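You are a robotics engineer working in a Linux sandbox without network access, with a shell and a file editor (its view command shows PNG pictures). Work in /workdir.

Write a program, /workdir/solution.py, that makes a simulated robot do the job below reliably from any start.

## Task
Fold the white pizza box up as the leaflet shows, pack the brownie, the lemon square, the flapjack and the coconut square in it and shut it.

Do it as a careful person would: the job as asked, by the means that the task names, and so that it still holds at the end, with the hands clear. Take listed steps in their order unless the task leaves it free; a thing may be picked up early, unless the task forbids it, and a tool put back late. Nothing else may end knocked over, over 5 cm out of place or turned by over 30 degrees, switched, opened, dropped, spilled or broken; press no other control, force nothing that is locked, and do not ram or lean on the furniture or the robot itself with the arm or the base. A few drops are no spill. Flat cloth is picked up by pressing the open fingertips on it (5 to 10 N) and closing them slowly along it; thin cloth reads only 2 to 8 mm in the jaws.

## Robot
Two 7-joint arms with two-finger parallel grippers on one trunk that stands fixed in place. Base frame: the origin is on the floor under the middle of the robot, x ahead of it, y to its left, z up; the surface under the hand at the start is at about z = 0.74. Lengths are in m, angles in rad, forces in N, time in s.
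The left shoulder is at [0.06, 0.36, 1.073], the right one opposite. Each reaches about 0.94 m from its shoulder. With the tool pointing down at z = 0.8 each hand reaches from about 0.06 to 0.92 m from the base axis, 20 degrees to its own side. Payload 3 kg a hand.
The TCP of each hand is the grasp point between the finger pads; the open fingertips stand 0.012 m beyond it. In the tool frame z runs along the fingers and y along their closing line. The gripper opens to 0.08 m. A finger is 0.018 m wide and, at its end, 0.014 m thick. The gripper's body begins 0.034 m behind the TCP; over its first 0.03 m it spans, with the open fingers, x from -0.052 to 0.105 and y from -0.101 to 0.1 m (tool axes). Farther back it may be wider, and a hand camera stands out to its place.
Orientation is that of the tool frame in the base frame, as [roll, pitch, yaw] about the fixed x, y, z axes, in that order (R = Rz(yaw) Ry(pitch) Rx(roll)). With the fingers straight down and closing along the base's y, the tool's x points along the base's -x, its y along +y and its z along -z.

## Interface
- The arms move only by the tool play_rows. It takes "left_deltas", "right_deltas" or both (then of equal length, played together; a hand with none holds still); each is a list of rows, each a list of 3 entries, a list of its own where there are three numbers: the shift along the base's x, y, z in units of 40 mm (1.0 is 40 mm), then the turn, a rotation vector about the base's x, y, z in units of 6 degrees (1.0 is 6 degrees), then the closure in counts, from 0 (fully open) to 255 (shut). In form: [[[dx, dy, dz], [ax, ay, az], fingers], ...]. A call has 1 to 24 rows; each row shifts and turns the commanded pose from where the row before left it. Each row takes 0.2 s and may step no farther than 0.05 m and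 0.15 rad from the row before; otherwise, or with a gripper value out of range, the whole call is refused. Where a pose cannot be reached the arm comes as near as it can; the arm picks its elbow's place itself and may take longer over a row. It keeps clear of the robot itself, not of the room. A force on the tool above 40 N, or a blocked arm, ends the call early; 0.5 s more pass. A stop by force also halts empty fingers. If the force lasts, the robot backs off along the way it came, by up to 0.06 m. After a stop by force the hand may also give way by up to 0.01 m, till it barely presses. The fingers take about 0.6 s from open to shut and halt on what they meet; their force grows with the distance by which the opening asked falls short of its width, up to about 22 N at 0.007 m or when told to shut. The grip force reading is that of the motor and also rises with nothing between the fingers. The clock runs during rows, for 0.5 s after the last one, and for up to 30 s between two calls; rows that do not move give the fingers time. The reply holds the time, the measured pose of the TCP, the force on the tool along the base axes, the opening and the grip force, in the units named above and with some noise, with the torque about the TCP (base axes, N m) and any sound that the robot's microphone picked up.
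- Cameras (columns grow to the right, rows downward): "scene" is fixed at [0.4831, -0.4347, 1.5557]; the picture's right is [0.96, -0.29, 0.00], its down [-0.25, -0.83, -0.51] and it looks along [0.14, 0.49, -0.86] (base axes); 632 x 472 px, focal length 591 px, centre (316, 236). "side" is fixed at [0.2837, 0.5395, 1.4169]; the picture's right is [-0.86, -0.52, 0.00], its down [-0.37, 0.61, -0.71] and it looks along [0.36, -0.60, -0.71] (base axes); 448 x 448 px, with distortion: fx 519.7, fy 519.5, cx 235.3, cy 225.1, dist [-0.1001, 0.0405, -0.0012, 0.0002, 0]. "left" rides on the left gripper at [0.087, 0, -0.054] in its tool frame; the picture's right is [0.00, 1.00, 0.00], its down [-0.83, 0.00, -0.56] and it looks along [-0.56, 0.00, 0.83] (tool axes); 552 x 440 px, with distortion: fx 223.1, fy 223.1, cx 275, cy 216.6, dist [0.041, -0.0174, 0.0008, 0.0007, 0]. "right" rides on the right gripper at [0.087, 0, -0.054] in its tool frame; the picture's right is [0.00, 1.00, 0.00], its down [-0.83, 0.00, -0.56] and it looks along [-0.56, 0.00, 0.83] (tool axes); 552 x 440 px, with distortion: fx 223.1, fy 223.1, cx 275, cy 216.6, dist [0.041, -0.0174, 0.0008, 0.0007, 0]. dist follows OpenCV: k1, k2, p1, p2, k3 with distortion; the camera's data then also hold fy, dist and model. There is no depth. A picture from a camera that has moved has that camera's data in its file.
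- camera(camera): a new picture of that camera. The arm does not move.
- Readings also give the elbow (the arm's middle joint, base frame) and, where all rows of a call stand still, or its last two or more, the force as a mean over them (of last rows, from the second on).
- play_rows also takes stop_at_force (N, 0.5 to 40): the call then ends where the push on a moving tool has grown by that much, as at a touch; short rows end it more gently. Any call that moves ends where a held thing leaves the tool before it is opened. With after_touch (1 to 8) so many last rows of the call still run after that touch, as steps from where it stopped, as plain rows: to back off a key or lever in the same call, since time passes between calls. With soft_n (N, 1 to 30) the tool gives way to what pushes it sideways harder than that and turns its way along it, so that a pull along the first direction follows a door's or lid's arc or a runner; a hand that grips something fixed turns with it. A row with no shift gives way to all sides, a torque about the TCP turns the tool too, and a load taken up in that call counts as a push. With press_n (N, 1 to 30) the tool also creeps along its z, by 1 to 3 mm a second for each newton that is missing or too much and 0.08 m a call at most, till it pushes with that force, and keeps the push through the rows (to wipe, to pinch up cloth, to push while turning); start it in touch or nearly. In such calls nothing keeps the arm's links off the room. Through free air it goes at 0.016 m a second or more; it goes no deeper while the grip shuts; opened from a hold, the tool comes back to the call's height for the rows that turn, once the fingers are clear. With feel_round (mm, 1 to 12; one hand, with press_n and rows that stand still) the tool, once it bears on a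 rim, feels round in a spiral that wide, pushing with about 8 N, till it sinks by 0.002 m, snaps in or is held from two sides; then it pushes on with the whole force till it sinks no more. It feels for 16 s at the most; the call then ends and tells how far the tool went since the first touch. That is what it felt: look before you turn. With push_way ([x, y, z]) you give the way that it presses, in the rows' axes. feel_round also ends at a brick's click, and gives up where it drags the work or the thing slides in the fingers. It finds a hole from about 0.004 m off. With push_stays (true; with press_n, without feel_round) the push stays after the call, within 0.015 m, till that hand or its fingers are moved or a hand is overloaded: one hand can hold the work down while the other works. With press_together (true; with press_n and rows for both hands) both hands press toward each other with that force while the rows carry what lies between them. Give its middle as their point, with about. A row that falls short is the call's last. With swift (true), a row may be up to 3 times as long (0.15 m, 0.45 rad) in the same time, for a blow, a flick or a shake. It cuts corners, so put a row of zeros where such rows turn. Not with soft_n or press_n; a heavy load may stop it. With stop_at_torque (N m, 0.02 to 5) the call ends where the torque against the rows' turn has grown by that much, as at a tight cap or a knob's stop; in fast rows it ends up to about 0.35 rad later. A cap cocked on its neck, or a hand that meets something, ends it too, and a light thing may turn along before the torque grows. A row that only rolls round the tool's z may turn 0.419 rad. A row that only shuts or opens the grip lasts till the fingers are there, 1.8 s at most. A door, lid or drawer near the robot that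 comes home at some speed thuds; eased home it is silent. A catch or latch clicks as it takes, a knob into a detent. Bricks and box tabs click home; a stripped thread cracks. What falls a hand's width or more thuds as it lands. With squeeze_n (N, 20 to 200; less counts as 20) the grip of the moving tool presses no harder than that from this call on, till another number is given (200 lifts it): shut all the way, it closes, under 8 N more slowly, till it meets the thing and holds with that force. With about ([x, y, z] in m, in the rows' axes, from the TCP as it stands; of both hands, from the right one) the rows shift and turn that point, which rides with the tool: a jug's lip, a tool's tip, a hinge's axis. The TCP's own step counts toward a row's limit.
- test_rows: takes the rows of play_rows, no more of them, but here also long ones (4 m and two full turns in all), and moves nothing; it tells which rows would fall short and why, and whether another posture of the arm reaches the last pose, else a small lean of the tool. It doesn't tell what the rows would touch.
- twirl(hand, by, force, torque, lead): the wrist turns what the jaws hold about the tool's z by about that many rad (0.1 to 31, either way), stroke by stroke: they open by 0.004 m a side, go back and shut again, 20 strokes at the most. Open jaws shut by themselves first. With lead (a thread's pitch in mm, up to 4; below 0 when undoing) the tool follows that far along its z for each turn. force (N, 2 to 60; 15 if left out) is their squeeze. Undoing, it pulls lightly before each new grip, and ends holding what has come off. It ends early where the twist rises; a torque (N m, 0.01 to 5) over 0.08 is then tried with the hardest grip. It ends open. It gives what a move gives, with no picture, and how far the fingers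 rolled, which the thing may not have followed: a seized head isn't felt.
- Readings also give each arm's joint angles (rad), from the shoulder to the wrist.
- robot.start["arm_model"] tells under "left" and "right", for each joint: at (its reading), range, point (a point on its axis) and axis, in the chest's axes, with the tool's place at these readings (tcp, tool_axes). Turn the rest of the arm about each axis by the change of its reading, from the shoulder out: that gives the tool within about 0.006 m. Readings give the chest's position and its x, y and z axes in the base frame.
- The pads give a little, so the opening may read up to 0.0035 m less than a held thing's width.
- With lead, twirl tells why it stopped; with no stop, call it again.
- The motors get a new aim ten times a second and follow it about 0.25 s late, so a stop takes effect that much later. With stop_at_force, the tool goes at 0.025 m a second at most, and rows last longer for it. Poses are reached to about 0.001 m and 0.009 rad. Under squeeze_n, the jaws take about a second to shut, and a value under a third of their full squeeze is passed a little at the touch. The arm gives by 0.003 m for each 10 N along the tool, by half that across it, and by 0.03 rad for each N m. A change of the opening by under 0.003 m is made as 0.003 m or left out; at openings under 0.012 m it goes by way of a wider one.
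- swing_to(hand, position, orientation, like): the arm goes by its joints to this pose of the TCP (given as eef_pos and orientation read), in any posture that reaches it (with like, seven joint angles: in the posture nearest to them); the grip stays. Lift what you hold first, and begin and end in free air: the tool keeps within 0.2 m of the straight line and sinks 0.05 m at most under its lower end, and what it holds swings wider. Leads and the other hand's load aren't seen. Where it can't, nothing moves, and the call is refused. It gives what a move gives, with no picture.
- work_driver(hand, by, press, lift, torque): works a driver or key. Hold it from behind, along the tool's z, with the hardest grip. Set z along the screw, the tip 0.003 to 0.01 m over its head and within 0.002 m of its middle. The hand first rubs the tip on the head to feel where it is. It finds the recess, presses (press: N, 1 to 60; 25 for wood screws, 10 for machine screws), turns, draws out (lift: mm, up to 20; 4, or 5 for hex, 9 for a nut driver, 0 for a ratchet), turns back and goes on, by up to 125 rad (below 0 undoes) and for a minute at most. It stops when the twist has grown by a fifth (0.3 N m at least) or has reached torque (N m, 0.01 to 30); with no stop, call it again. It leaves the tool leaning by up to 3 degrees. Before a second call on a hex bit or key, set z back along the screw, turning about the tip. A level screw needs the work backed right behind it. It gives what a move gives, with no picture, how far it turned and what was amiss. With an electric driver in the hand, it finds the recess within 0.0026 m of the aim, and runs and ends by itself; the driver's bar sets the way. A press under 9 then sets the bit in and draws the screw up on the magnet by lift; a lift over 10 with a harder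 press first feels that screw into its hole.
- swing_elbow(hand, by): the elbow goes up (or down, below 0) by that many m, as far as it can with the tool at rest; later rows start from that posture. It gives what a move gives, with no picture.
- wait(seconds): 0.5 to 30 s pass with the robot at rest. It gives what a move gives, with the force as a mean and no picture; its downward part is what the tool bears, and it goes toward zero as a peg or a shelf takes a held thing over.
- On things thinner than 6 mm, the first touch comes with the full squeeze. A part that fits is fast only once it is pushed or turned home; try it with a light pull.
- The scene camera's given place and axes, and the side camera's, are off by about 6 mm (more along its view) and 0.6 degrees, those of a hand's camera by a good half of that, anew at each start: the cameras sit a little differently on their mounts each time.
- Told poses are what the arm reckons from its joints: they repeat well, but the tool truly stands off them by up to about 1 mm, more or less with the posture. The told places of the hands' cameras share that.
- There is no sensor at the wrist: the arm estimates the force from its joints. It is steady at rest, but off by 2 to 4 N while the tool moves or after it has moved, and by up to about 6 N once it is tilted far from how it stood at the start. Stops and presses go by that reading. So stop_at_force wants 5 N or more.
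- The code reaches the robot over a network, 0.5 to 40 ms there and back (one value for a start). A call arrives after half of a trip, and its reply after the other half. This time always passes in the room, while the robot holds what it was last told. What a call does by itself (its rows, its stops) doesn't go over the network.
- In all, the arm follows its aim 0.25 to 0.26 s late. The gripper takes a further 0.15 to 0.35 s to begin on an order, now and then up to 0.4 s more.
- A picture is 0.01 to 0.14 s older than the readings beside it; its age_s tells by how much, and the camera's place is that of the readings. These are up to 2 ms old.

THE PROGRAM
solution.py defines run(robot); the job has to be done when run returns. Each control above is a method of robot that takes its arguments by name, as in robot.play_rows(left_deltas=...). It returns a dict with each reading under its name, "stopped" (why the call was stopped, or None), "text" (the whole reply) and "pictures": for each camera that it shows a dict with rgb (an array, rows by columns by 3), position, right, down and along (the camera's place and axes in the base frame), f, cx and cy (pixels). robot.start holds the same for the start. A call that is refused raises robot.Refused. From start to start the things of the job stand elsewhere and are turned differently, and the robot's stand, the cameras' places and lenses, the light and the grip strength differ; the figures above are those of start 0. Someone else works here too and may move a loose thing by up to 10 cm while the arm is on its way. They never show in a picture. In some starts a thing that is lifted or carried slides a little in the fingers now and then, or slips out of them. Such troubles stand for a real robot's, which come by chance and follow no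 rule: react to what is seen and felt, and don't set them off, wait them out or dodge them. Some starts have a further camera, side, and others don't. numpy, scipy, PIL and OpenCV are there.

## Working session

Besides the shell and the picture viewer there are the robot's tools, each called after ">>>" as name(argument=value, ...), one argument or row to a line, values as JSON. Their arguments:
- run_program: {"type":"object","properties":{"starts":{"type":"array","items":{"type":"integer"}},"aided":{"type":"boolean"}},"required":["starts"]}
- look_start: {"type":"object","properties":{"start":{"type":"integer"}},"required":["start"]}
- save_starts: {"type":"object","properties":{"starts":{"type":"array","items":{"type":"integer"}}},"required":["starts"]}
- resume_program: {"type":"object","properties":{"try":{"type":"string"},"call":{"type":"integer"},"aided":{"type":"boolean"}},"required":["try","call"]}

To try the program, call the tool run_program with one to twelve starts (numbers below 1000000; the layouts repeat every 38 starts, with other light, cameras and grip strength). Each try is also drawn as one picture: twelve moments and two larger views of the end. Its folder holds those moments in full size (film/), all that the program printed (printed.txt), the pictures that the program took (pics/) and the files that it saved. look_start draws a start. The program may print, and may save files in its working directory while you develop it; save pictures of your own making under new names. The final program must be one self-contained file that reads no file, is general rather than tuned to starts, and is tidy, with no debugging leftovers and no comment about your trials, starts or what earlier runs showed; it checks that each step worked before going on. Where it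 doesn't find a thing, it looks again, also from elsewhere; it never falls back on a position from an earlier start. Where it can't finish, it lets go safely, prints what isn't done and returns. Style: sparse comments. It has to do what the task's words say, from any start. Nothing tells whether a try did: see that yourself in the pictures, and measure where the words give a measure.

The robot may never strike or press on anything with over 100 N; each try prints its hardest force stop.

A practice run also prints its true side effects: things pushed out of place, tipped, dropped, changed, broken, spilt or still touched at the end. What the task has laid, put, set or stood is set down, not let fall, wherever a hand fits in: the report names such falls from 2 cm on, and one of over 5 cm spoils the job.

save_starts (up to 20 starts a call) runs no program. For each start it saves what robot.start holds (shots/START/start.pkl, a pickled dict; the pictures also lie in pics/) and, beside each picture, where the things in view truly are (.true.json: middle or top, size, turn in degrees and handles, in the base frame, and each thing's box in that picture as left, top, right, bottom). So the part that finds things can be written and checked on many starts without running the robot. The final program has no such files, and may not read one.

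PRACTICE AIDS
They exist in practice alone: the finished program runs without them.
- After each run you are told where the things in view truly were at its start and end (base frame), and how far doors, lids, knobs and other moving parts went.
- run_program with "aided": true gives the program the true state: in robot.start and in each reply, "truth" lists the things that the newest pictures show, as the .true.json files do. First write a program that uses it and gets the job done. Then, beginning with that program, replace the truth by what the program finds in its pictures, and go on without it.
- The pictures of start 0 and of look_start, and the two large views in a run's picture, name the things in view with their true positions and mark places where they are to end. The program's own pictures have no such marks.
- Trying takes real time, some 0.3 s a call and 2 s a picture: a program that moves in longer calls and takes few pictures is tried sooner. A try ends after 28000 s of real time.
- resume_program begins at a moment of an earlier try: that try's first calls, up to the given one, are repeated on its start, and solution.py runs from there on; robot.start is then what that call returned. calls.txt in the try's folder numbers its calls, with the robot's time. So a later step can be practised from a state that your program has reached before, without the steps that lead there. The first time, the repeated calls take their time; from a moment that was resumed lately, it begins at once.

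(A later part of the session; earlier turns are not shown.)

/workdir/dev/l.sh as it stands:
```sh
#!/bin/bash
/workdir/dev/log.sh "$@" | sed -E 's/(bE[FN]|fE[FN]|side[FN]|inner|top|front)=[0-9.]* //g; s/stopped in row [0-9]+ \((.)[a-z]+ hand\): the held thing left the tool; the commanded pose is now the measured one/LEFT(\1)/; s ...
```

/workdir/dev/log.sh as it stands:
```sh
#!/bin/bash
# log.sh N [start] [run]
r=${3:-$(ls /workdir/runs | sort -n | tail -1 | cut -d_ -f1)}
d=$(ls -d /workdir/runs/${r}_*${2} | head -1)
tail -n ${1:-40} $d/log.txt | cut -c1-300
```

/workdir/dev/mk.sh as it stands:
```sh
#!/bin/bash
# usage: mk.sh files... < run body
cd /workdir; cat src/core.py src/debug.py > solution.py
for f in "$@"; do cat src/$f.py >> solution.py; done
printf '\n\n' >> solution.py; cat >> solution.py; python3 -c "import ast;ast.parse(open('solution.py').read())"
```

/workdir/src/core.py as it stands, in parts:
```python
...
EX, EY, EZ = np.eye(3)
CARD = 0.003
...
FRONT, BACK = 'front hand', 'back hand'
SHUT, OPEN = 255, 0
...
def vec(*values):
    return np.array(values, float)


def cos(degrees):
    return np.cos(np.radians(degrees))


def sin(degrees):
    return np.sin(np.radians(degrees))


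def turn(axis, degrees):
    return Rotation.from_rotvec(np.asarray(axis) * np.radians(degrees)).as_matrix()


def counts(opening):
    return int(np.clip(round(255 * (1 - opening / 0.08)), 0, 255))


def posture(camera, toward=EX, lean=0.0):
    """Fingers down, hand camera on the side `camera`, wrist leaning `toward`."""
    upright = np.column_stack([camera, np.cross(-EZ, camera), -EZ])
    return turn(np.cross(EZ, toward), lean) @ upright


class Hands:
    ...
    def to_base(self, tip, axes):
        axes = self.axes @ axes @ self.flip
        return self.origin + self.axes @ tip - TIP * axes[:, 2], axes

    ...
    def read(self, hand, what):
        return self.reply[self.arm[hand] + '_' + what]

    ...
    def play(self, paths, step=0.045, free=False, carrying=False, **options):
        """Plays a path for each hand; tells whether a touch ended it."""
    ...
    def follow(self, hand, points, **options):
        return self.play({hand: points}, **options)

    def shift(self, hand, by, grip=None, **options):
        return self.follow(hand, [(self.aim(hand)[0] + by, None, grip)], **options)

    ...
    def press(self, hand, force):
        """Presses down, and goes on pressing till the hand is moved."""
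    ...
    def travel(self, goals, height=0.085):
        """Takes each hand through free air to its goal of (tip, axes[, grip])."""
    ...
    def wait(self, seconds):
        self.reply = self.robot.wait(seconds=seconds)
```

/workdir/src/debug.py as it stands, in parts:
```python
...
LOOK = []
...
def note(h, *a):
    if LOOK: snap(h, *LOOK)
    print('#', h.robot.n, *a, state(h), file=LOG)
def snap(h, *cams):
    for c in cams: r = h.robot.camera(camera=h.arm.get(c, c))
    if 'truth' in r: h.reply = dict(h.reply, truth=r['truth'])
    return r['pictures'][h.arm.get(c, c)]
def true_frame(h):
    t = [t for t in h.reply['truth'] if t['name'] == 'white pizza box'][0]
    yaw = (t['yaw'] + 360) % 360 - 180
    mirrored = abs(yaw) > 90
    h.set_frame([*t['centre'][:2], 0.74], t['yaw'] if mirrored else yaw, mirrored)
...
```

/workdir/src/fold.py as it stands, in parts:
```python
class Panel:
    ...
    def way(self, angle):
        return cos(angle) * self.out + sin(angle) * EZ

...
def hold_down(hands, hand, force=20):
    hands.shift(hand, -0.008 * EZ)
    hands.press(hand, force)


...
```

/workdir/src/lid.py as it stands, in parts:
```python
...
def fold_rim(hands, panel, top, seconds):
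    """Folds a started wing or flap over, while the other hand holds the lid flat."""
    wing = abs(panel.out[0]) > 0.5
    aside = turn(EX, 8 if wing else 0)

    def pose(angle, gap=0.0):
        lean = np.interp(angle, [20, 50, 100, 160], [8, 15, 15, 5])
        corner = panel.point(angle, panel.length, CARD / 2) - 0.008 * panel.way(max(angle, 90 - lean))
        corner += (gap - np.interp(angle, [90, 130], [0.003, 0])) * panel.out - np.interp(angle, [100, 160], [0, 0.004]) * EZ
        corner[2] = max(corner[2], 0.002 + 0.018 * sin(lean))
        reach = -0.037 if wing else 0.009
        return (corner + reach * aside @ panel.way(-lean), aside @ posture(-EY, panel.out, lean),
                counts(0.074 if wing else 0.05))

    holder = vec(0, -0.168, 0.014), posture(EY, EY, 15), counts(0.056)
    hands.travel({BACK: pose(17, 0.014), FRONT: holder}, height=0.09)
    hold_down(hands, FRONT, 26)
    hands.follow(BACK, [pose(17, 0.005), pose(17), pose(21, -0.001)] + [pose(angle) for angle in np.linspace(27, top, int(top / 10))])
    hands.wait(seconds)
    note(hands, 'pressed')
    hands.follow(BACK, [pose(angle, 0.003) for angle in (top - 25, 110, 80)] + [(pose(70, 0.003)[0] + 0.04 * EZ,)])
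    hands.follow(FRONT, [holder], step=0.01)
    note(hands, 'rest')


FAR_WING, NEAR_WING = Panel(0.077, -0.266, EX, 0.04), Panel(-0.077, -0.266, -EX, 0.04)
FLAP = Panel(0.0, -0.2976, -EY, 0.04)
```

View /workdir/pics/v.png

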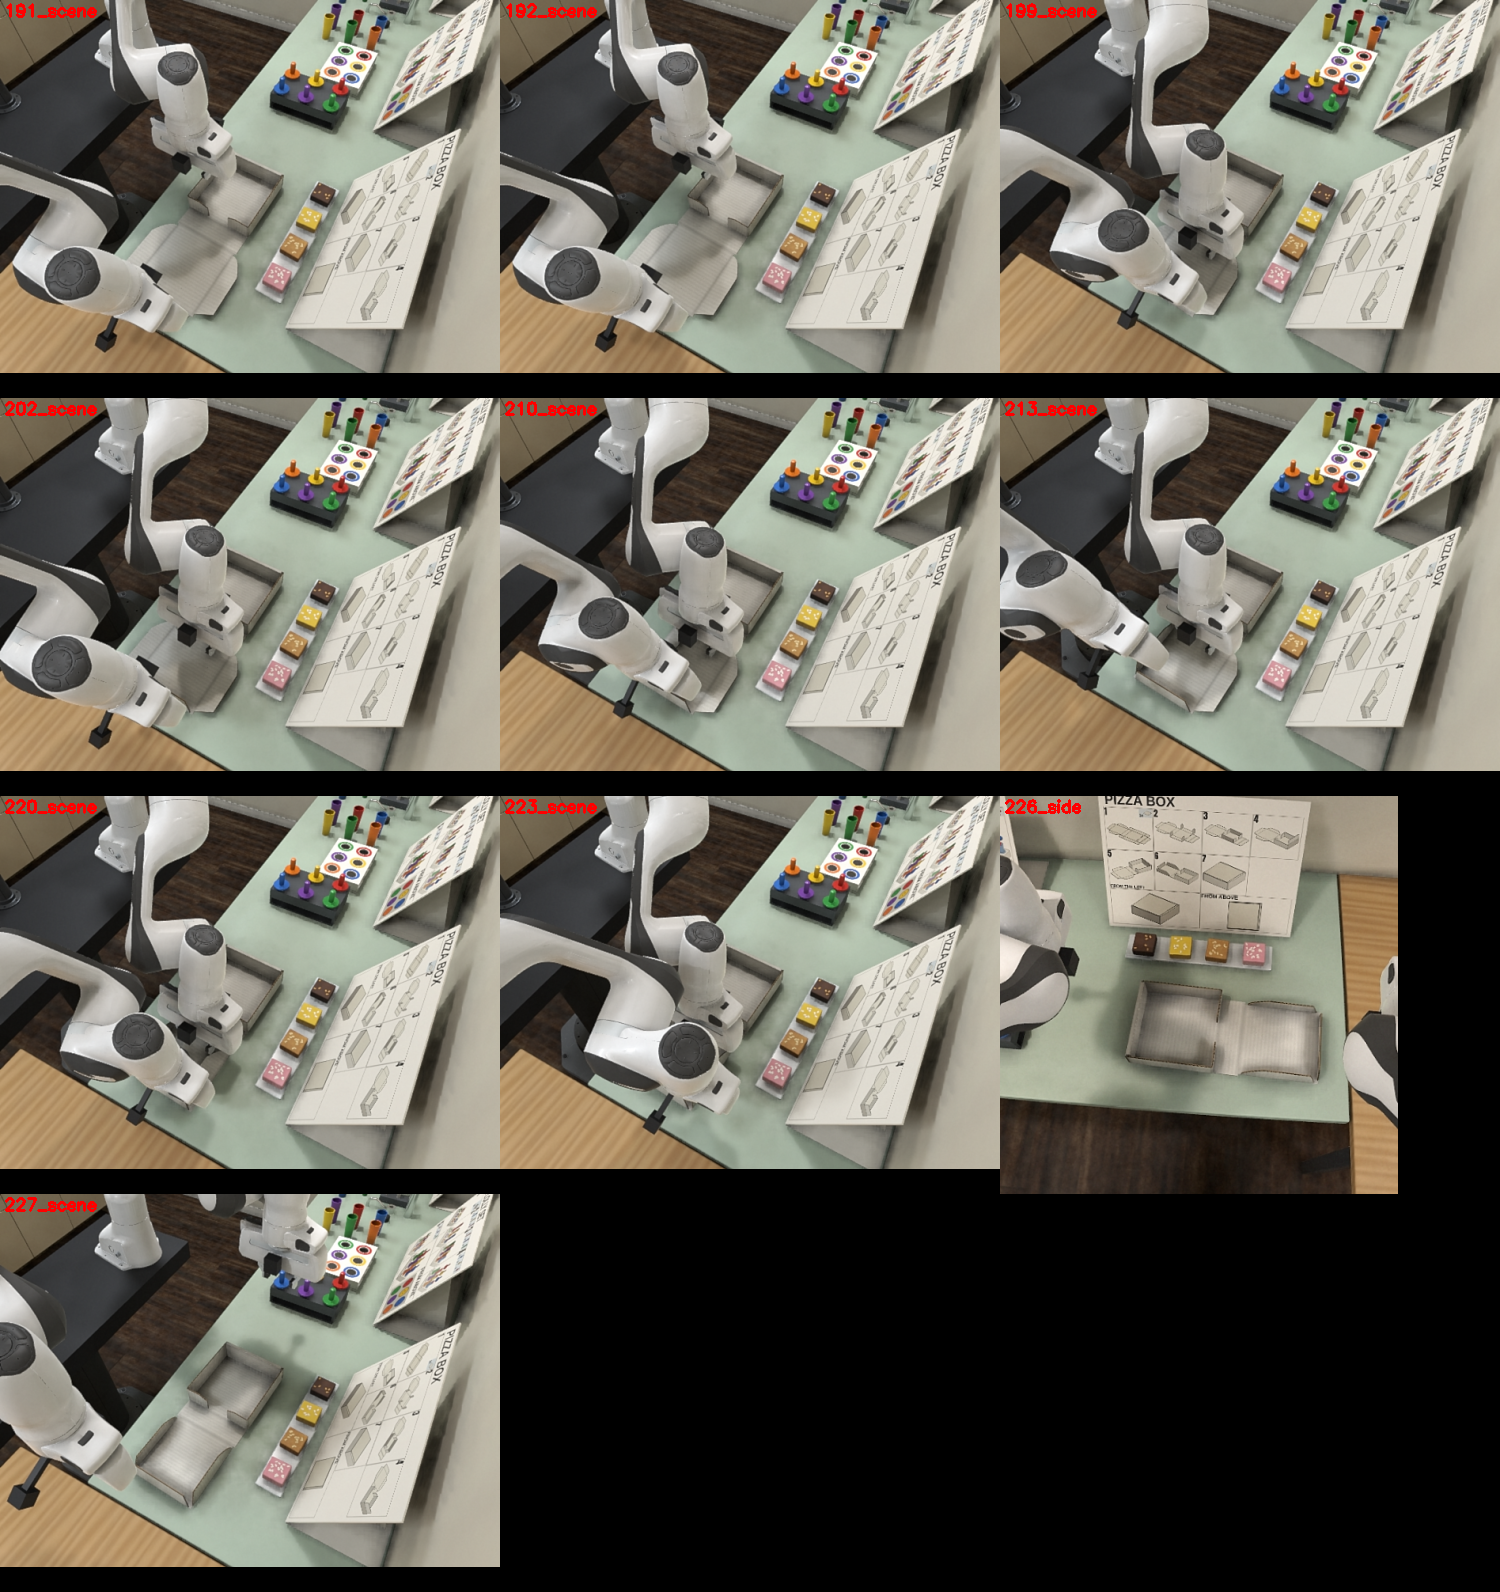

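```bash
cd /workdir
tail -3 runs/037_start29/calls.txt | cut -c1-200
```

```text
187 241.3 s play_rows
188 241.3 s camera
189 241.3 s camera
```

```bash
cd /workdir && cat > src/shut.py <<'EOF'


def hold_front_wall(hands, force=24):
    """Bears on the outer top corner of the front wall, leaning out of the lid's way."""
    tip = vec(0, 0.0882, 0.051) + 0.003 * vec(0, cos(35), -sin(35))
    hands.travel({FRONT: (tip + 0.008 * EZ, posture(EY, EY, 35), counts(0.06))}, height=0.1)
    hold_down(hands, FRONT, force)


def raise_lid(hands, top=60):
    """Bends the back crease by a grip on a wing, so that a finger fits under the lid."""
    hinge, grip = vec(0, -0.0867, CARD / 2), vec(-0.0755, -0.24, 0.026)
    hands.travel({BACK: (grip, posture(-EY), counts(0.03))})
    hands.follow(BACK, [(grip, None, SHUT)])

    def pose(angle):
        return hinge + turn(-EX, angle) @ (grip - hinge), turn(-EX, angle * 0.45) @ posture(-EY)

    hands.follow(BACK, [pose(angle) for angle in np.linspace(0, top, 12)] + [pose(top)] * 4)
    note(hands, 'raised')
    hands.follow(BACK, [pose(angle) for angle in np.linspace(top, 32, 4)] + [(*pose(32), counts(0.03))])
    hands.shift(BACK, vec(0, 0.01, 0.06))
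    note(hands, 'rest')


def behind(y, z, lean):
    """The pose that has the front corners of the back hand's fingertips at (y, z)."""
    return vec(0, y, z) - 0.009 * vec(0, cos(lean), sin(lean)), posture(-EY, -EY, lean), counts(0.06)


def swing_lid(hands):
    def on_arc(angle, radius, lean):
        return behind(-0.0867 - radius * cos(angle), radius * sin(angle), lean)

    hands.travel({BACK: on_arc(19, 0.235, 30)}, height=0.19)
    note(hands, 'behind')
    hands.follow(BACK, [on_arc(21, 0.2, 30)] + [on_arc(angle, 0.19, np.interp(angle, [25, 60], [32, 50])) for angle in range(26, 91, 8)])
    note(hands, 'upright')
    hands.follow(BACK, [behind(-0.084, 0.15, 50), behind(-0.085, 0.11, 48), behind(-0.087, 0.075, 42), behind(-0.087, 0.055, 38),
                        behind(-0.086, 0.042, 35)], step=0.015)
    note(hands, 'back wall')
    for lean in (20, 0):
        hands.follow(BACK, [behind(-0.086, 0.042, lean)])
        note(hands, 'lean', lean)
    for z in (0.03, 0.022, 0.016, 0.011, 0.007):
        hands.follow(BACK, [behind(-0.0865, z, 0)], step=0.004)
        note(hands, 'z', z)
EOF
dev/mk.sh fold lid shut <<'EOF'
@guarded
def run(h):
    true_frame(h); LOOK.append('side'); snap(h,'side'); true_frame(h)
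    hold_front_wall(h)
    raise_lid(h)
    swing_lid(h)
    snap(h,FRONT,'scene')
EOF
```

```text
(no output)
```

>>> resume_program(
  try="037_start29",
  call=189,
  aided=true,
)

```text
start 29: the program ran to its end; ended at 271 s after 35 calls; force stops 0; side effects: bake box front is still touched; bake box roll is still touched; bake box back is still touched; picture: runs/038_start29/film.png
truly, at the start (base frame, m): white pizza box middle [0.607, 0.027, 0.741], turned 179.0 degrees; brownie middle [0.798, 0.124, 0.759], turned -93.0 degrees; white pizza box inside top [0.607, 0.026, 0.743], turned 179.0 degrees; lemon square middle [0.795, 0.042, 0.759], turned -90.0 degrees; flapjack middle [0.793, -0.04, 0.759], turned -95.0 degrees; coconut square middle [0.79, -0.121, 0.759], turned -91.0 degrees; white pizza box lid middle [0.602, -0.189, 0.741], turned to 0.0 degrees (shut 90.0, open 0.0); blue lolly stick middle [0.563, 0.377, 0.797], turned -90.0 degrees; white pizza box lid flap middle [0.6, -0.29, 0.741], turned to 0.0 degrees (shut 90.0, open 0.0); purple lolly stick middle [0.638, 0.377, 0.797], turned -90.0 degrees; white pizza box left lid wing middle [0.698, -0.194, 0.741], turned to 0.0 degrees (shut 90.0, open 0.0); white pizza box right lid wing middle [0.506, -0.19, 0.741], turned to 0.0 degrees (shut 90.0, open 0.0); green lolly stick middle [0.713, 0.377, 0.797], turned -90.0 degrees; white pizza box back wall middle [0.604, -0.083, 0.741], turned to -0.0 degrees (shut 90.0, open 0.0); orange lolly stick middle [0.563, 0.453, 0.797], turned -90.0 degrees; yellow lolly stick middle [0.638, 0.453, 0.797], turned -90.0 degrees
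truly, at the end (base frame, m): white pizza box middle [0.607, 0.032, 0.741], turned 177.0 degrees; brownie middle [0.798, 0.124, 0.759], turned -93.0 degrees; white pizza box inside top [0.607, 0.031, 0.743], turned 177.0 degrees; lemon square middle [0.795, 0.042, 0.759], turned -90.0 degrees; flapjack middle [0.793, -0.04, 0.759], turned -95.0 degrees; coconut square middle [0.79, -0.121, 0.759], turned -91.0 degrees; white pizza box wall top middle [0.611, 0.116, 0.79], turned to 79.1 degrees (shut 90.0, open 0.0); white pizza box back wall middle [0.601, -0.078, 0.746], turned to 9.9 degrees (shut 90.0, open 0.0); white pizza box front wall middle [0.611, 0.119, 0.766], turned to 89.6 degrees (shut 90.0, open 0.0); white pizza box inner wall middle [0.611, 0.112, 0.767], turned to 99.9 degrees (shut 90.0, open 0.0); white pizza box right back ear middle [0.547, -0.048, 0.766], turned to 90.6 degrees (shut 90.0, open 0.0); white pizza box left back ear middle [0.657, -0.052, 0.766], turned to 92.8 degrees (shut 90.0, open 0.0); white pizza box lid middle [0.596, -0.182, 0.762], turned to -1.2 degrees (shut 90.0, open 0.0); white pizza box right side middle [0.525, 0.037, 0.766], turned to 88.6 degrees (shut 90.0, open 0.0); white pizza box left side middle [0.689, 0.028, 0.766], turned to 88.6 degrees (shut 90.0, open 0.0); white pizza box right lid wing middle [0.519, -0.178, 0.781], turned to 89.8 degrees (shut 90.0, open 0.0)
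truly, parts that move: white pizza box lid turns from 90 (shut) to 0 (open) degrees: 0 at the start, -1.5 to 5.5 on the way, -1.2 at the end; white pizza box lid flap turns from 90 (shut) to 0 (open) degrees: 0 at the start, 0 to 172 on the way, 97.9 at the end; white pizza box left lid wing turns from 90 (shut) to 0 (open) degrees: 0 at the start, 0 to 171 on the way, 95.7 at the end; white pizza box right lid wing turns from 90 (shut) to 0 (open) degrees: 0 at the start, 0 to 168.3 on the way, 89.8 at the end; white pizza box back wall turns from 90 (shut) to 0 (open) degrees: -0 at the start, -1.3 to 17.3 on the way, 9.9 at the end; white pizza box right side turns from 90 (shut) to 0 (open) degrees: 88.7 at the start, 88.5 to 88.7 on the way, 88.6 at the end; white pizza box right back ear turns from 90 (shut) to 0 (open) degrees: 90.6 at the start, 90.6 to 90.6 on the way, 90.6 at the end; white pizza box wall top turns from 90 (shut) to 0 (open) degrees: 79.2 at the start, 79.1 to 79.2 on the way, 79.1 at the end
```

```bash
cd /workdir && dev/l.sh 200 | sed -E 's/ box\[[^]]*\] [0-9]+ t0//' | awk '/^#/||/Trouble/{print;next}{sub(/ (flap|wing.|lid|back)=.*/,"");print}'; python3 dev/last.py - 4 2,4,5,6,8,10,-4,-3 - 380
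```

```text
2 243s hold_front_wall F[ 0.1 90. 58.5] e[ 0. -0. 0.] F[-0. -1.8 -0.6] o59.8 (b z200.6 F[-1 2 0])
3 244s hold_front_wall F[-0.3 91.4 56.9] e[-0.1 0.3 -0.2] F[-0.6 -1.3 0.3] o59.8 (b z200.6 F[-1 2 0])
4 244s hold_down/hold_front_wall F[-0.3 91.1 49.4] e[-0.1 0.1 0.3] F[-0.1 -1. -0.7] o59.8 (b z200.6 F[-1 2 0])
5 246s press/hold_down F[-1. 93.2 46.8] e[ 2.9 0.8 -2.3] F[ 2.8 -0.2 20.4] o59.1 (b z200.7 F[-1 2 0]) box[0 0 3] 177 t1
6 247s raise_lid B[ -76.4 -240.2 26.2] e[-0.5 -0.1 0.1] F[ 0.5 -0.5 0.5] o29.9 (f z46.5 F[ 1 0 23]) box[0 0 2] 177 t1
7 248s raise_lid B[ -76.1 -240.4 26.2] e[-0.6 -0.4 0.2] F[-0.6 -0.6 -0.4] o2.5 (f z46.4 F[ 0 0 24])
8 252s raise_lid B[ -75.8 -144. 146.6] e[-0.3 -1.9 0.1] F[-0.3 -4.4 0.3] o2.8 (f z46.2 F[ 1 2 25]) box[1 1 5] 177 t2
# 9 raised box[1 1 5] 177 t2 wingN=90 lid=6 flap=98 wingF=96 
10 254s raise_lid B[ -75.9 -204.1 104. ] e[-0.4 -0.4 0.5] F[ 0.7 0.6 -1.3] o29.9 (f z46.1 F[ 2 1 23])
11 255s raise_lid B[ -75.5 -193.6 163.6] e[-0. 0.1 0.1] F[ 0.1 -0.1 0.7] o29.9 (f z46.1 F[ 3 1 22])
# 12 rest wingN=90 flap=98 lid=-1 
13 258s swing_lid B[ 0.1 -316.7 72.8] e[ 0. -0. 0.4] F[-1.8 0.9 -1.5] o60.0 (f z46.0 F[ 0 -1 26])
# 14 behind flap=98 lid=-2 wingN=90 wingF=96 
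15 260s swing_lid B[ -0.6 -93.1 182.9] e[-0.6 -0.6 -0.3] F[-1.5 0.6 -3.2] o60.0 (f z45.8 F[ 0 -1 24])
# 16 upright back=17 wingN=90 
17 263s swing_lid B[ 0.2 -94.1 36. ] e[ 0.2 -0.7 -0.8] F[-1.1 2.3 -1.8] o60.0 (f z45.8 F[ 1 -1 23])
# 18 back wall back=14 lid=-1 wingN=90 
19 264s swing_lid B[ 0.1 -94.6 38.5] e[ 0.1 -0.2 -0.4] F[-0.7 0.5 -0.2] o60.0 (f z45.7 F[ 0 -1 24])
# 20 lean 20 back=14 lid=-2 wingN=90 
21 266s swing_lid B[ 0.3 -95.8 42.2] e[ 0.3 -0.8 0.2] F[-0.1 0.2 -1.4] o60.0 (f z45.7 F[ 0 -1 23])
# 22 lean 0 back=14 lid=-2 wingN=90 
23 267s swing_lid B[ 0.5 -95.7 30.3] e[ 0.5 -0.2 0.3] F[0.4 0. 0.3] o60.0 (f z45.7 F[ 0 0 24])
# 24 z 0.03 back=14 lid=-2 wingF=96 
25 268s swing_lid B[ -0.3 -95.7 21.8] e[-0.3 -0.2 -0.2] F[0. 1.2 0.4] o60.0 (f z45.7 F[ 0 0 24])
# 26 z 0.022 back=14 lid=-2 wingN=90 
27 269s swing_lid B[ -0.1 -95.7 16.2] e[-0.1 -0.2 0.2] F[ 0.3 1.1 -0.3] o60.0 (f z45.7 F[ 0 0 24])
# 28 z 0.016 back=14 lid=-2 wingN=90 
29 270s swing_lid B[ 0.7 -95.9 10.8] e[ 0.7 -0.4 -0.2] F[-1.7 0.8 -0.2] o60.0 (f z45.7 F[ 0 0 24])
# 30 z 0.011 back=14 lid=-2 wingF=96 
31 270s swing_lid B[ 0.3 -95.9 7.3] e[ 0.3 -0.4 0.3] F[-1.9 0.6 -0.2] o60.0 (f z45.7 F[ 0 0 24])
# 32 z 0.007 back=10 lid=-1 wingN=90 
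# 35 end back=10 lid=-1 wingN=90 
```

```bash
cd /workdir && python3 - <<'EOF'
s=open('/workdir/src/shut.py').read()
s=s.replace("""    hold_down(hands, FRONT, force)
""","""    hands.shift(FRONT, -0.010 * EZ)
    hands.shift(FRONT, -0.004 * EZ - 0.003 * EY)
    hands.press(FRONT, force)
""").replace("top=60","top=70").replace("on_arc(19, 0.235, 30)","on_arc(7, 0.235, 25)").replace("[on_arc(21, 0.2, 30)] + ","[on_arc(8, 0.2, 25), on_arc(13, 0.193, 27), on_arc(19, 0.19, 30)] + ")
s=s.replace("    hands.follow(BACK, [pose(angle) for angle in np.linspace(top, 32, 4)] + [(*pose(32), counts(0.03))])","    hands.follow(BACK, [pose(angle) for angle in np.linspace(top, 36, 4)] + [(*pose(36), counts(0.03))])")
s=s.replace("for z in (0.03, 0.022, 0.016, 0.011, 0.007)","for z in (0.025, 0.016, 0.011, 0.007)")
open('/workdir/src/shut.py','w').write(s)
EOF
dev/mk.sh fold lid shut <<'EOF'
@guarded
def run(h):
    true_frame(h); LOOK.append('side'); snap(h,'side'); true_frame(h)
    hold_front_wall(h)
    raise_lid(h)
    swing_lid(h)
    snap(h,FRONT,'scene')
EOF
```

```text
(no output)
```

>>> resume_program(
  try="037_start29",
  call=189,
  aided=true,
)

```text
start 29: the program ran to its end; ended at 271 s after 34 calls; force stops 0; side effects: bake box front is still touched; bake box roll is still touched; bake box lid is still touched; bake box back is still touched; picture: runs/039_start29/film.png
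truly, at the start (base frame, m): white pizza box middle [0.607, 0.027, 0.741], turned 179.0 degrees; brownie middle [0.798, 0.124, 0.759], turned -93.0 degrees; white pizza box inside top [0.607, 0.026, 0.743], turned 179.0 degrees; lemon square middle [0.795, 0.042, 0.759], turned -90.0 degrees; flapjack middle [0.793, -0.04, 0.759], turned -95.0 degrees; coconut square middle [0.79, -0.121, 0.759], turned -91.0 degrees; white pizza box lid middle [0.602, -0.189, 0.741], turned to 0.0 degrees (shut 90.0, open 0.0); blue lolly stick middle [0.563, 0.377, 0.797], turned -90.0 degrees; white pizza box lid flap middle [0.6, -0.29, 0.741], turned to 0.0 degrees (shut 90.0, open 0.0); purple lolly stick middle [0.638, 0.377, 0.797], turned -90.0 degrees; white pizza box left lid wing middle [0.698, -0.194, 0.741], turned to 0.0 degrees (shut 90.0, open 0.0); white pizza box right lid wing middle [0.506, -0.19, 0.741], turned to 0.0 degrees (shut 90.0, open 0.0); green lolly stick middle [0.713, 0.377, 0.797], turned -90.0 degrees; white pizza box back wall middle [0.604, -0.083, 0.741], turned to -0.0 degrees (shut 90.0, open 0.0); orange lolly stick middle [0.563, 0.453, 0.797], turned -90.0 degrees; yellow lolly stick middle [0.638, 0.453, 0.797], turned -90.0 degrees
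truly, at the end (base frame, m): white pizza box middle [0.607, 0.031, 0.741], turned 177.0 degrees; brownie middle [0.798, 0.124, 0.759], turned -93.0 degrees; lemon square middle [0.795, 0.042, 0.759], turned -90.0 degrees; flapjack middle [0.793, -0.04, 0.759], turned -95.0 degrees; coconut square middle [0.79, -0.121, 0.759], turned -91.0 degrees; white pizza box back wall middle [0.603, -0.055, 0.766], turned to 91.0 degrees (shut 90.0, open 0.0); white pizza box wall top middle [0.612, 0.114, 0.79], turned to 78.9 degrees (shut 90.0, open 0.0); white pizza box front wall middle [0.612, 0.117, 0.766], turned to 90.0 degrees (shut 90.0, open 0.0); white pizza box inner wall middle [0.611, 0.11, 0.767], turned to 100.1 degrees (shut 90.0, open 0.0); white pizza box lid flap middle [0.611, 0.101, 0.832], turned to 98.0 degrees (shut 90.0, open 0.0); white pizza box lid middle [0.607, 0.021, 0.82], turned to 67.0 degrees (shut 90.0, open 0.0); white pizza box left lid wing middle [0.682, 0.027, 0.804], turned to 95.6 degrees (shut 90.0, open 0.0); white pizza box right lid wing middle [0.53, 0.035, 0.804], turned to 89.0 degrees (shut 90.0, open 0.0); white pizza box right side middle [0.525, 0.035, 0.766], turned to 88.6 degrees (shut 90.0, open 0.0); white pizza box left side middle [0.689, 0.027, 0.766], turned to 88.6 degrees (shut 90.0, open 0.0); narrow platter middle [0.794, 0.001, 0.744], turned -92.0 degrees
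truly, parts that move: white pizza box lid turns from 90 (shut) to 0 (open) degrees: 0 at the start, -1.3 to 67 on the way, 67 at the end; white pizza box lid flap turns from 90 (shut) to 0 (open) degrees: 0 at the start, 0 to 98.3 on the way, 98 at the end; white pizza box left lid wing turns from 90 (shut) to 0 (open) degrees: 0 at the start, 0 to 95.7 on the way, 95.6 at the end; white pizza box right lid wing turns from 90 (shut) to 0 (open) degrees: 0 at the start, 0 to 94.2 on the way, 89 at the end; white pizza box back wall turns from 90 (shut) to 0 (open) degrees: -0 at the start, -0 to 91 on the way, 91 at the end; white pizza box wall top turns from 90 (shut) to 0 (open) degrees: 79.2 at the start, 78.9 to 79.2 on the way, 78.9 at the end; white pizza box front wall turns from 90 (shut) to 0 (open) degrees: 89.5 at the start, 89.5 to 90.5 on the way, 90 at the end; white pizza box inner wall turns from 90 (shut) to 0 (open) degrees: 99.8 at the start, 99.8 to 100.1 on the way, 100.1 at the end
```

```bash
cd /workdir && dev/l.sh 200 | sed -E 's/ box\[[^]]*\] [0-9]+ t0//' | awk '/^#/||/Trouble/{print;next}{sub(/ (flap|wing.|lid|back)=.*/,"");print}' | tail -n +5; python3 dev/last.py - 4 2,4,5,6,7,9,-4,-2 - 380
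```

```text
6 246s press/hold_front_wall F[ 0.6 89.7 47.4] e[2.6 1.1 4.3] F[-1.7 2.8 22.8] o60.3 (b z200.8 F[-1 2 0])
7 248s raise_lid B[ -76.5 -239.8 26.3] e[-0.5 0.1 0.2] F[ 0. 1.4 -0.9] o29.9 (f z47.4 F[-3 4 23])
8 249s raise_lid B[ -76.3 -240.6 26.1] e[-0.8 -0.6 0.1] F[-1.5 -0.1 0.3] o2.5 (f z47.3 F[-2 3 22])
9 253s raise_lid B[ -75.4 -117.4 153.2] e[ 0.1 -1.3 -0.7] F[ 1.2 -2. 0.3] o2.8 (f z47.2 F[-1 3 25]) box[ 1 -1 4] 177 t2
# 10 raised box[ 1 -1 4] 177 t2 wingN=90 lid=4 flap=98 
11 255s raise_lid B[ -75.7 -197. 110.8] e[-0.2 -0.7 -0.7] F[0.7 0. 0.4] o29.7 (f z47.0 F[ 1 0 23])
12 256s raise_lid B[ -75.9 -187.4 171.4] e[-0.4 -1. -0.1] F[-0.3 0.2 0.8] o29.7 (f z47.0 F[-1 2 25])
# 13 rest wingN=89 flap=98 lid=-1 
14 258s swing_lid B[ 0. -329. 24.5] e[ 0. -0.4 -0.2] F[-1.5 1.7 -1.3] o59.8 (f z46.9 F[-1 3 23])
# 15 behind flap=98 lid=-1 wingN=89 
16 261s swing_lid B[ -0.1 -92.5 183.4] e[-0.1 0. 0.3] F[-1. 0.4 -1.5] o59.8 (f z46.7 F[-2 2 25])
# 17 upright flap=98 lid=9 wingN=89 wingF=96 
18 264s swing_lid B[ 0.4 -96. 36.7] e[ 0.4 -2.6 -0.1] F[-0.1 -4. -0.1] o59.8 (f z46.8 F[ 0 3 25]) box[ 1 -1 3] 177 t1
# 19 back wall box[ 1 -1 3] 177 t1 back=91 lid=1 wingN=89 
20 265s swing_lid B[ 0.1 -96.8 38.7] e[ 0.1 -2.4 -0.2] F[-1.8 -2.9 0.4] o59.8 (f z46.7 F[ 1 1 25]) box[ 1 -1 3] 177 t1
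# 21 lean 20 box[ 1 -1 3] 177 t1 back=91 lid=18 wingN=89 
22 266s swing_lid B[ 0.8 -96.9 41.9] e[ 0.8 -1.9 -0.1] F[ 1.2 -4.3 -0.5] o59.8 (f z46.7 F[ 1 2 25]) box[ 1 -1 3] 177 t1
# 23 lean 0 box[ 1 -1 3] 177 t1 back=91 lid=42 flap=98 
24 268s swing_lid B[ 1.3 -97.8 27.3] e[ 1.3 -2.3 2.3] F[-0.2 -4.5 6.6] o59.8 (f z46.8 F[ 2 1 23])
# 25 z 0.025 back=91 flap=98 lid=51 
26 269s swing_lid B[ 1.4 -98.4 19.5] e[ 1.4 -2.9 3.5] F[-1. -6.5 7.4] o59.8 (f z46.8 F[ 2 1 23])
# 27 z 0.016 back=91 flap=98 lid=57 
28 270s swing_lid B[ 1.7 -98.3 14.9] e[ 1.7 -2.8 3.9] F[-1.3 -8.2 8.1] o59.8 (f z46.8 F[ 2 1 23])
# 29 z 0.011 back=91 flap=98 lid=61 
30 271s swing_lid B[ 1.9 -98.4 10.1] e[ 1.9 -2.9 3.1] F[-1. -7.9 5.5] o59.8 (f z46.8 F[ 2 1 23])
# 31 z 0.007 back=91 flap=98 lid=67 
# 34 end back=91 flap=98 lid=67 
```

View /workdir/pics/v.png

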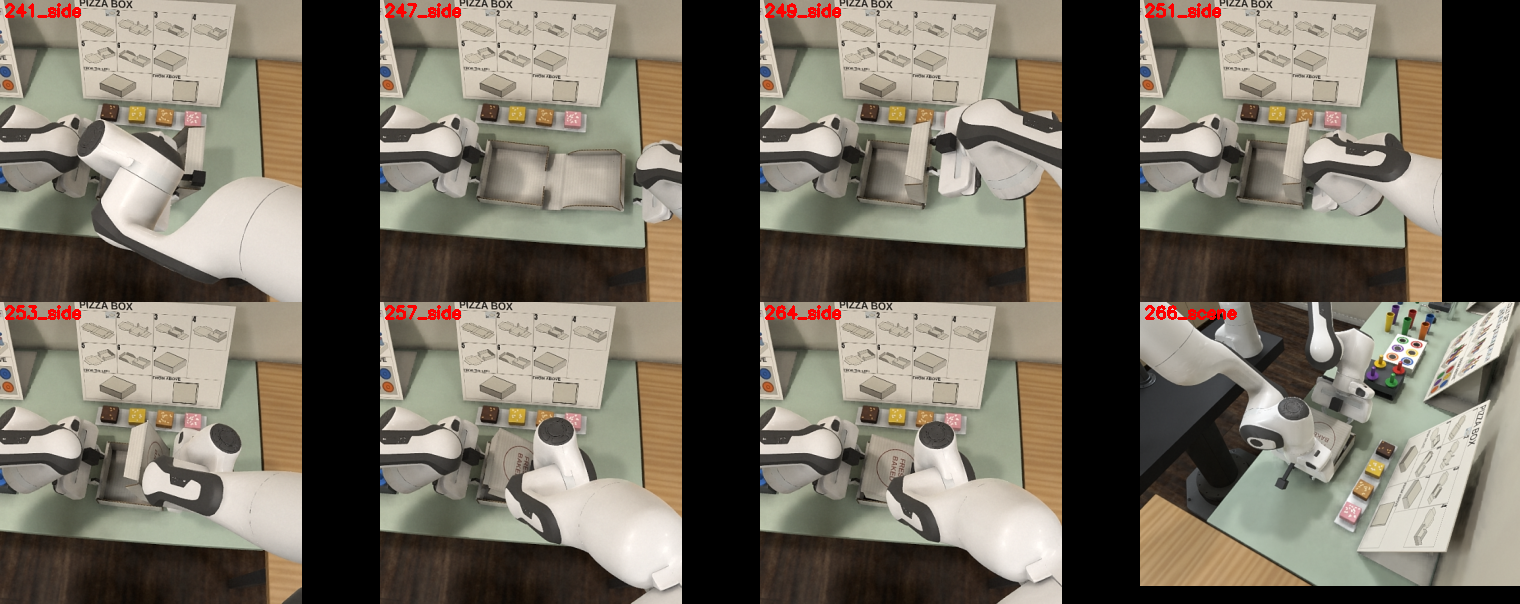

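```bash
cd /workdir && tail -2 runs/039_start29/calls.txt; dev/mk.sh fold lid shut <<'EOF'
def astride(lean, up):
    # finger side on the back top corner, `up` along the finger
    z = vec(0, sin(lean), cos(lean))
    return vec(0, -0.086, 0.0505) - up * z - 0.009 * vec(0, cos(lean), -sin(lean)), posture(-EY, EY, lean)
@guarded
def run(h):
    true_frame(h); LOOK.append('side'); snap(h,'side'); true_frame(h)
    h.aims['right'] = h.to_base(*behind(-0.0865, 0.007, 0)[:2])
    for lean, up in ((6,.04),(11,.04),(16,.04),(20,.04),(23,.04),(26,.041),(26,.044)):
        h.follow(BACK, [astride(lean, up)]*2)
        note(h, lean, up)
    snap(h, FRONT)
    h.wait(1.0)
    for lean, up in ((20,.04),(10,.04),(0,.03)):
        h.follow(BACK, [astride(lean, up)]*2)
        note(h, lean, up)
    h.shift(BACK, -0.02*EY, step=0.005)
    note(h, 'off')
    h.shift(BACK, 0.08*EZ-0.05*EY)
    h.wait(2)
    snap(h,FRONT,'scene')
EOF
```

```text
222 270.8 s camera
223 270.9 s camera
```

>>> resume_program(
  try="039_start29",
  call=220,
  aided=true,
)

```text
start 29: the program ran to its end; ended at 288 s after 30 calls; force stops 0; side effects: bake box front is still touched; bake box roll is still touched; picture: runs/040_start29/film.png
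truly, at the start (base frame, m): white pizza box middle [0.607, 0.027, 0.741], turned 179.0 degrees; brownie middle [0.798, 0.124, 0.759], turned -93.0 degrees; white pizza box inside top [0.607, 0.026, 0.743], turned 179.0 degrees; lemon square middle [0.795, 0.042, 0.759], turned -90.0 degrees; flapjack middle [0.793, -0.04, 0.759], turned -95.0 degrees; coconut square middle [0.79, -0.121, 0.759], turned -91.0 degrees; white pizza box lid middle [0.602, -0.189, 0.741], turned to 0.0 degrees (shut 90.0, open 0.0); blue lolly stick middle [0.563, 0.377, 0.797], turned -90.0 degrees; white pizza box lid flap middle [0.6, -0.29, 0.741], turned to 0.0 degrees (shut 90.0, open 0.0); purple lolly stick middle [0.638, 0.377, 0.797], turned -90.0 degrees; white pizza box left lid wing middle [0.698, -0.194, 0.741], turned to 0.0 degrees (shut 90.0, open 0.0); white pizza box right lid wing middle [0.506, -0.19, 0.741], turned to 0.0 degrees (shut 90.0, open 0.0); green lolly stick middle [0.713, 0.377, 0.797], turned -90.0 degrees; white pizza box back wall middle [0.604, -0.083, 0.741], turned to -0.0 degrees (shut 90.0, open 0.0); orange lolly stick middle [0.563, 0.453, 0.797], turned -90.0 degrees; yellow lolly stick middle [0.638, 0.453, 0.797], turned -90.0 degrees
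truly, at the end (base frame, m): white pizza box middle [0.607, 0.031, 0.741], turned 177.0 degrees; brownie middle [0.798, 0.124, 0.759], turned -93.0 degrees; white pizza box inside top [0.607, 0.029, 0.743], turned 177.0 degrees; lemon square middle [0.795, 0.042, 0.759], turned -90.0 degrees; flapjack middle [0.793, -0.04, 0.759], turned -95.0 degrees; coconut square middle [0.79, -0.121, 0.759], turned -91.0 degrees; white pizza box wall top middle [0.611, 0.114, 0.79], turned to 78.9 degrees (shut 90.0, open 0.0); white pizza box front wall middle [0.612, 0.117, 0.766], turned to 90.5 degrees (shut 90.0, open 0.0); white pizza box inner wall middle [0.611, 0.11, 0.767], turned to 100.1 degrees (shut 90.0, open 0.0); white pizza box lid middle [0.602, -0.064, 0.859], turned to 52.2 degrees (shut 90.0, open 0.0); white pizza box back wall middle [0.602, -0.07, 0.761], turned to 52.3 degrees (shut 90.0, open 0.0); white pizza box right lid wing middle [0.526, -0.041, 0.857], turned to 88.9 degrees (shut 90.0, open 0.0); white pizza box left lid wing middle [0.678, -0.05, 0.857], turned to 95.5 degrees (shut 90.0, open 0.0); white pizza box left back ear middle [0.657, -0.056, 0.766], turned to 88.6 degrees (shut 90.0, open 0.0); white pizza box lid flap middle [0.604, -0.026, 0.93], turned to 98.0 degrees (shut 90.0, open 0.0); white pizza box left side middle [0.689, 0.027, 0.766], turned to 88.7 degrees (shut 90.0, open 0.0)
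truly, parts that move: white pizza box lid turns from 90 (shut) to 0 (open) degrees: 0 at the start, -1.3 to 88 on the way, 52.2 at the end; white pizza box lid flap turns from 90 (shut) to 0 (open) degrees: 0 at the start, 0 to 98.3 on the way, 98 at the end; white pizza box left lid wing turns from 90 (shut) to 0 (open) degrees: 0 at the start, 0 to 95.7 on the way, 95.5 at the end; white pizza box right lid wing turns from 90 (shut) to 0 (open) degrees: 0 at the start, 0 to 94.2 on the way, 88.9 at the end; white pizza box back wall turns from 90 (shut) to 0 (open) degrees: -0 at the start, -0 to 91.1 on the way, 52.3 at the end; white pizza box wall top turns from 90 (shut) to 0 (open) degrees: 79.2 at the start, 78.9 to 79.2 on the way, 78.9 at the end; white pizza box front wall turns from 90 (shut) to 0 (open) degrees: 89.5 at the start, 89.5 to 90.5 on the way, 90.5 at the end; white pizza box inner wall turns from 90 (shut) to 0 (open) degrees: 99.8 at the start, 99.8 to 100.1 on the way, 100.1 at the end
```

```bash
cd /workdir && dev/l.sh 200 | sed -E 's/ box\[[^]]*\] [0-9]+ t0//' | awk '/^#/||/Trouble/{print;next}{sub(/ (flap|wing.|lid|back)=.*/,"");print}' ; python3 dev/last.py - 4 7,8,-3,-2 - 380
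```

```text
2 272s B[ 0.1 -101.1 12.4] e[ 0.1 -2. 0.7] F[ 0.1 -7.5 1.9] o59.6 (f z46.7 F[ 2 2 22])
# 3 6 0.04 back=91 flap=98 lid=73 
4 273s B[ 0.3 -104.3 13.3] e[ 0.3 -1.8 0.3] F[ 0.4 -5.9 2.5] o59.6 (f z46.7 F[ 2 2 23])
# 5 11 0.04 back=91 flap=98 lid=78 
6 274s B[ -0. -107.4 15.3] e[-0. -1.7 0.8] F[-0.6 -7.1 3.7] o59.6 (f z46.7 F[ 2 2 22])
# 7 16 0.04 back=91 flap=98 lid=83 
8 275s B[ 0.1 -109.9 16.7] e[ 0.1 -1.7 0.7] F[ 2. -6. 3.6] o59.6 (f z46.7 F[ 2 1 22])
# 9 20 0.04 back=91 flap=98 lid=87 
10 276s B[ -0.1 -110.9 19.4] e[-0.1 -1. 2.2] F[ 0. -4.5 5. ] o59.8 (f z46.7 F[ 1 2 25])
# 11 23 0.04 back=91 flap=98 lid=88 
12 276s B[ 0.5 -111.8 21.7] e[0.5 0.3 4.1] F[-0.8 -5.1 9.6] o59.8 (f z46.7 F[ 2 2 25])
# 13 26 0.041 back=91 flap=98 lid=88 
14 278s B[ 0.5 -111.6 20.9] e[0.5 1.8 6. ] F[-0.2 -4.7 12.9] o59.8 (f z46.7 F[ 2 2 25])
# 15 26 0.044 back=91 flap=98 lid=88 
18 280s B[ 0.7 -109.4 17.9] e[ 0.7 -1.3 1.9] F[ 0.3 -4.5 3.2] o59.8 (f z46.7 F[ 1 3 25])
# 19 20 0.04 back=91 flap=98 lid=85 
20 281s B[ 0.5 -103.9 14. ] e[ 0.5 -2. 1.3] F[ 2.6 -7.8 3.9] o59.8 (f z46.7 F[ 1 2 25])
# 21 10 0.04 back=91 flap=98 lid=76 
22 282s B[ -1.2 -95.8 20.1] e[-1.2 -0.8 -0.4] F[-0.4 -4.3 -1.4] o59.8 (f z46.8 F[-4 4 25]) box[0 0 4] 177 t2
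# 23 0 0.03 box[0 0 4] 177 t2 back=91 flap=98 lid=61 
24 284s B[ -1.3 -114.5 21. ] e[-1.3 0.5 0.5] F[ 0.2 1.4 -0.1] o59.8 (f z46.5 F[-3 3 25])
# 25 off back=80 flap=98 lid=60 
26 286s B[ -1. -162.9 100.9] e[-1. 2.1 0.4] F[0.3 0.6 0.6] o59.8 (f z46.5 F[-3 3 25])
# 30 end lid=52 back=52 wingN=89 wingF=96 
```

View /workdir/pics/v.png

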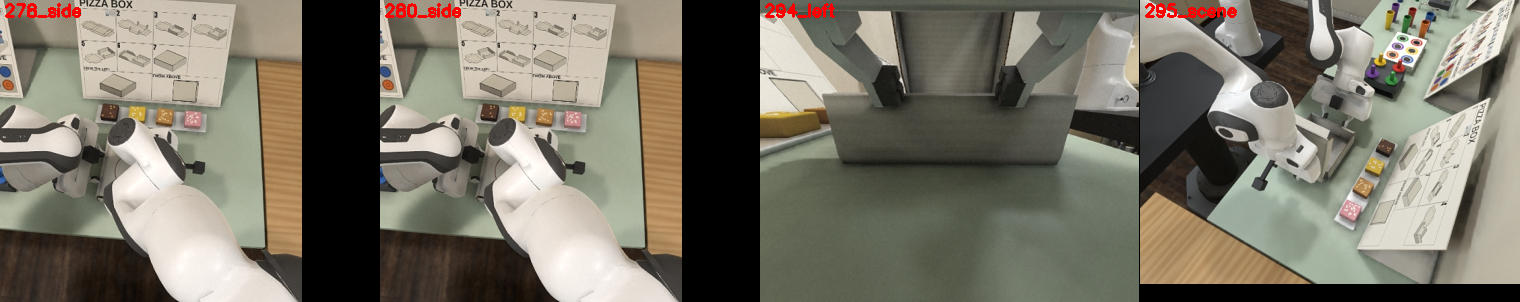

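```bash
cd /workdir
python3 - <<'EOF'
s=open('/workdir/src/shut.py').read()
s=s[:s.index("def swing_lid")]
s=s.replace("vec(0, cos(35), -sin(35))","vec(0, cos(40), -sin(40))").replace("posture(EY, EY, 35)","posture(EY, EY, 40)")
s+='''def astride(lean):
    """The back hand's pose with its fingers on the box's back corner and its body over the lid."""
    along, ahead = vec(0, sin(lean), cos(lean)), vec(0, cos(lean), -sin(lean))
    return vec(0, -0.0865, 0.0505) - 0.041 * along - 0.009 * ahead, posture(-EY, EY, lean)


def before(y, z, lean=40):
    """The pose that has the upper corners of the front hand's fingertips at (y, z)."""
    return vec(0, y, z) + 0.009 * vec(0, cos(lean), -sin(lean)), posture(EY, EY, lean), counts(0.06)


def swing_lid(hands):
    def on_arc(angle, radius, lean):
        return behind(-0.0867 - radius * cos(angle), radius * sin(angle), lean)

    hands.travel({BACK: on_arc(7, 0.245, 25)}, height=0.19)
    hands.follow(BACK, [on_arc(8, 0.205, 25), on_arc(13, 0.198, 32), on_arc(19, 0.196, 40)]
                 + [on_arc(angle, 0.194, np.interp(angle, [25, 50], [44, 50])) for angle in range(26, 91, 8)])
    note(hands, 'upright')
    hands.follow(BACK, [behind(-0.084, 0.15, 50), behind(-0.085, 0.11, 48), behind(-0.087, 0.075, 42), behind(-0.087, 0.055, 38),
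                        behind(-0.0865, 0.042, 35)], step=0.015)
    hands.follow(BACK, [behind(-0.0865, 0.042, 0), behind(-0.0865, 0.0095, 0)], step=0.006)
    note(hands, 'half shut')


def tuck_flap(hands):
    hands.follow(FRONT, [before(0.092, 0.062), before(0.112, 0.068), before(0.112, 0.085)], step=0.008)
    note(hands, 'free')
    hands.follow(BACK, [astride(4)])
    note(hands, 'lower')
    hands.follow(FRONT, [before(0.085, 0.085), before(0.07, 0.082)], step=0.006)
    note(hands, 'pushed')
    for lean, y, z in ((8, 0.070, 0.074), (11, 0.071, 0.066), (14, 0.073, 0.060), (17, 0.082, 0.060), (20, 0.095, 0.066)):
        hands.play({BACK: [astride(lean)] * 2, FRONT: [before(y, z)] * 2})
        note(hands, 'tuck', lean)
    hands.follow(FRONT, [before(0.095, 0.09), before(0.05, 0.09), before(0.05, 0.064)], step=0.01)
    note(hands, 'on top')
    hands.press(FRONT, 15)
    note(hands, 'pressed')
    hands.follow(BACK, [(astride(20)[0] + vec(0, -0.015, 0.015), astride(10)[1]), (vec(0, -0.17, 0.1), posture(-EY))], step=0.01)
    note(hands, 'back off')
    hands.shift(FRONT, 0.05 * EZ, step=0.005)
    note(hands, 'front off')
'''
open('/workdir/src/shut.py','w').write(s)
s=open('/workdir/src/lid.py').read()
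s=s.replace("for angle in (top - 25, 110, 80)] + [(pose(70, 0.003)[0] + 0.04 * EZ,)])","for angle in np.linspace(top, top * 0.45, 4)[1:]] + [(pose(top * 0.4, 0.003)[0] + 0.05 * EZ,)])")
open('/workdir/src/lid.py','w').write(s)
EOF
dev/mk.sh fold lid shut <<'EOF'
@guarded
def run(h):
    true_frame(h); snap(h,'scene'); true_frame(h)
    fold_rim(h, FLAP, 108, 1.5)
    snap(h,'scene'); note(h,'flap'); true_frame(h)
    fold_rim(h, NEAR_WING, 165, 1.5)
    true_frame(h)
    fold_rim(h, FAR_WING, 165, 1.5)
    h.travel({BACK:(vec(-.05,-.3,.15),posture(-EY)), FRONT:(vec(0,.15,.15),posture(EY))})
    LOOK.append('side'); note(h, 'ALL FOLDED'); true_frame(h)
    hold_front_wall(h)
    raise_lid(h)
    swing_lid(h)
    tuck_flap(h)
    h.travel({FRONT:(vec(0,.2,.2),posture(EY))})
    note(h); h.wait(10); note(h); snap(h,FRONT,'scene')
EOF
```

```text
(no output)
```

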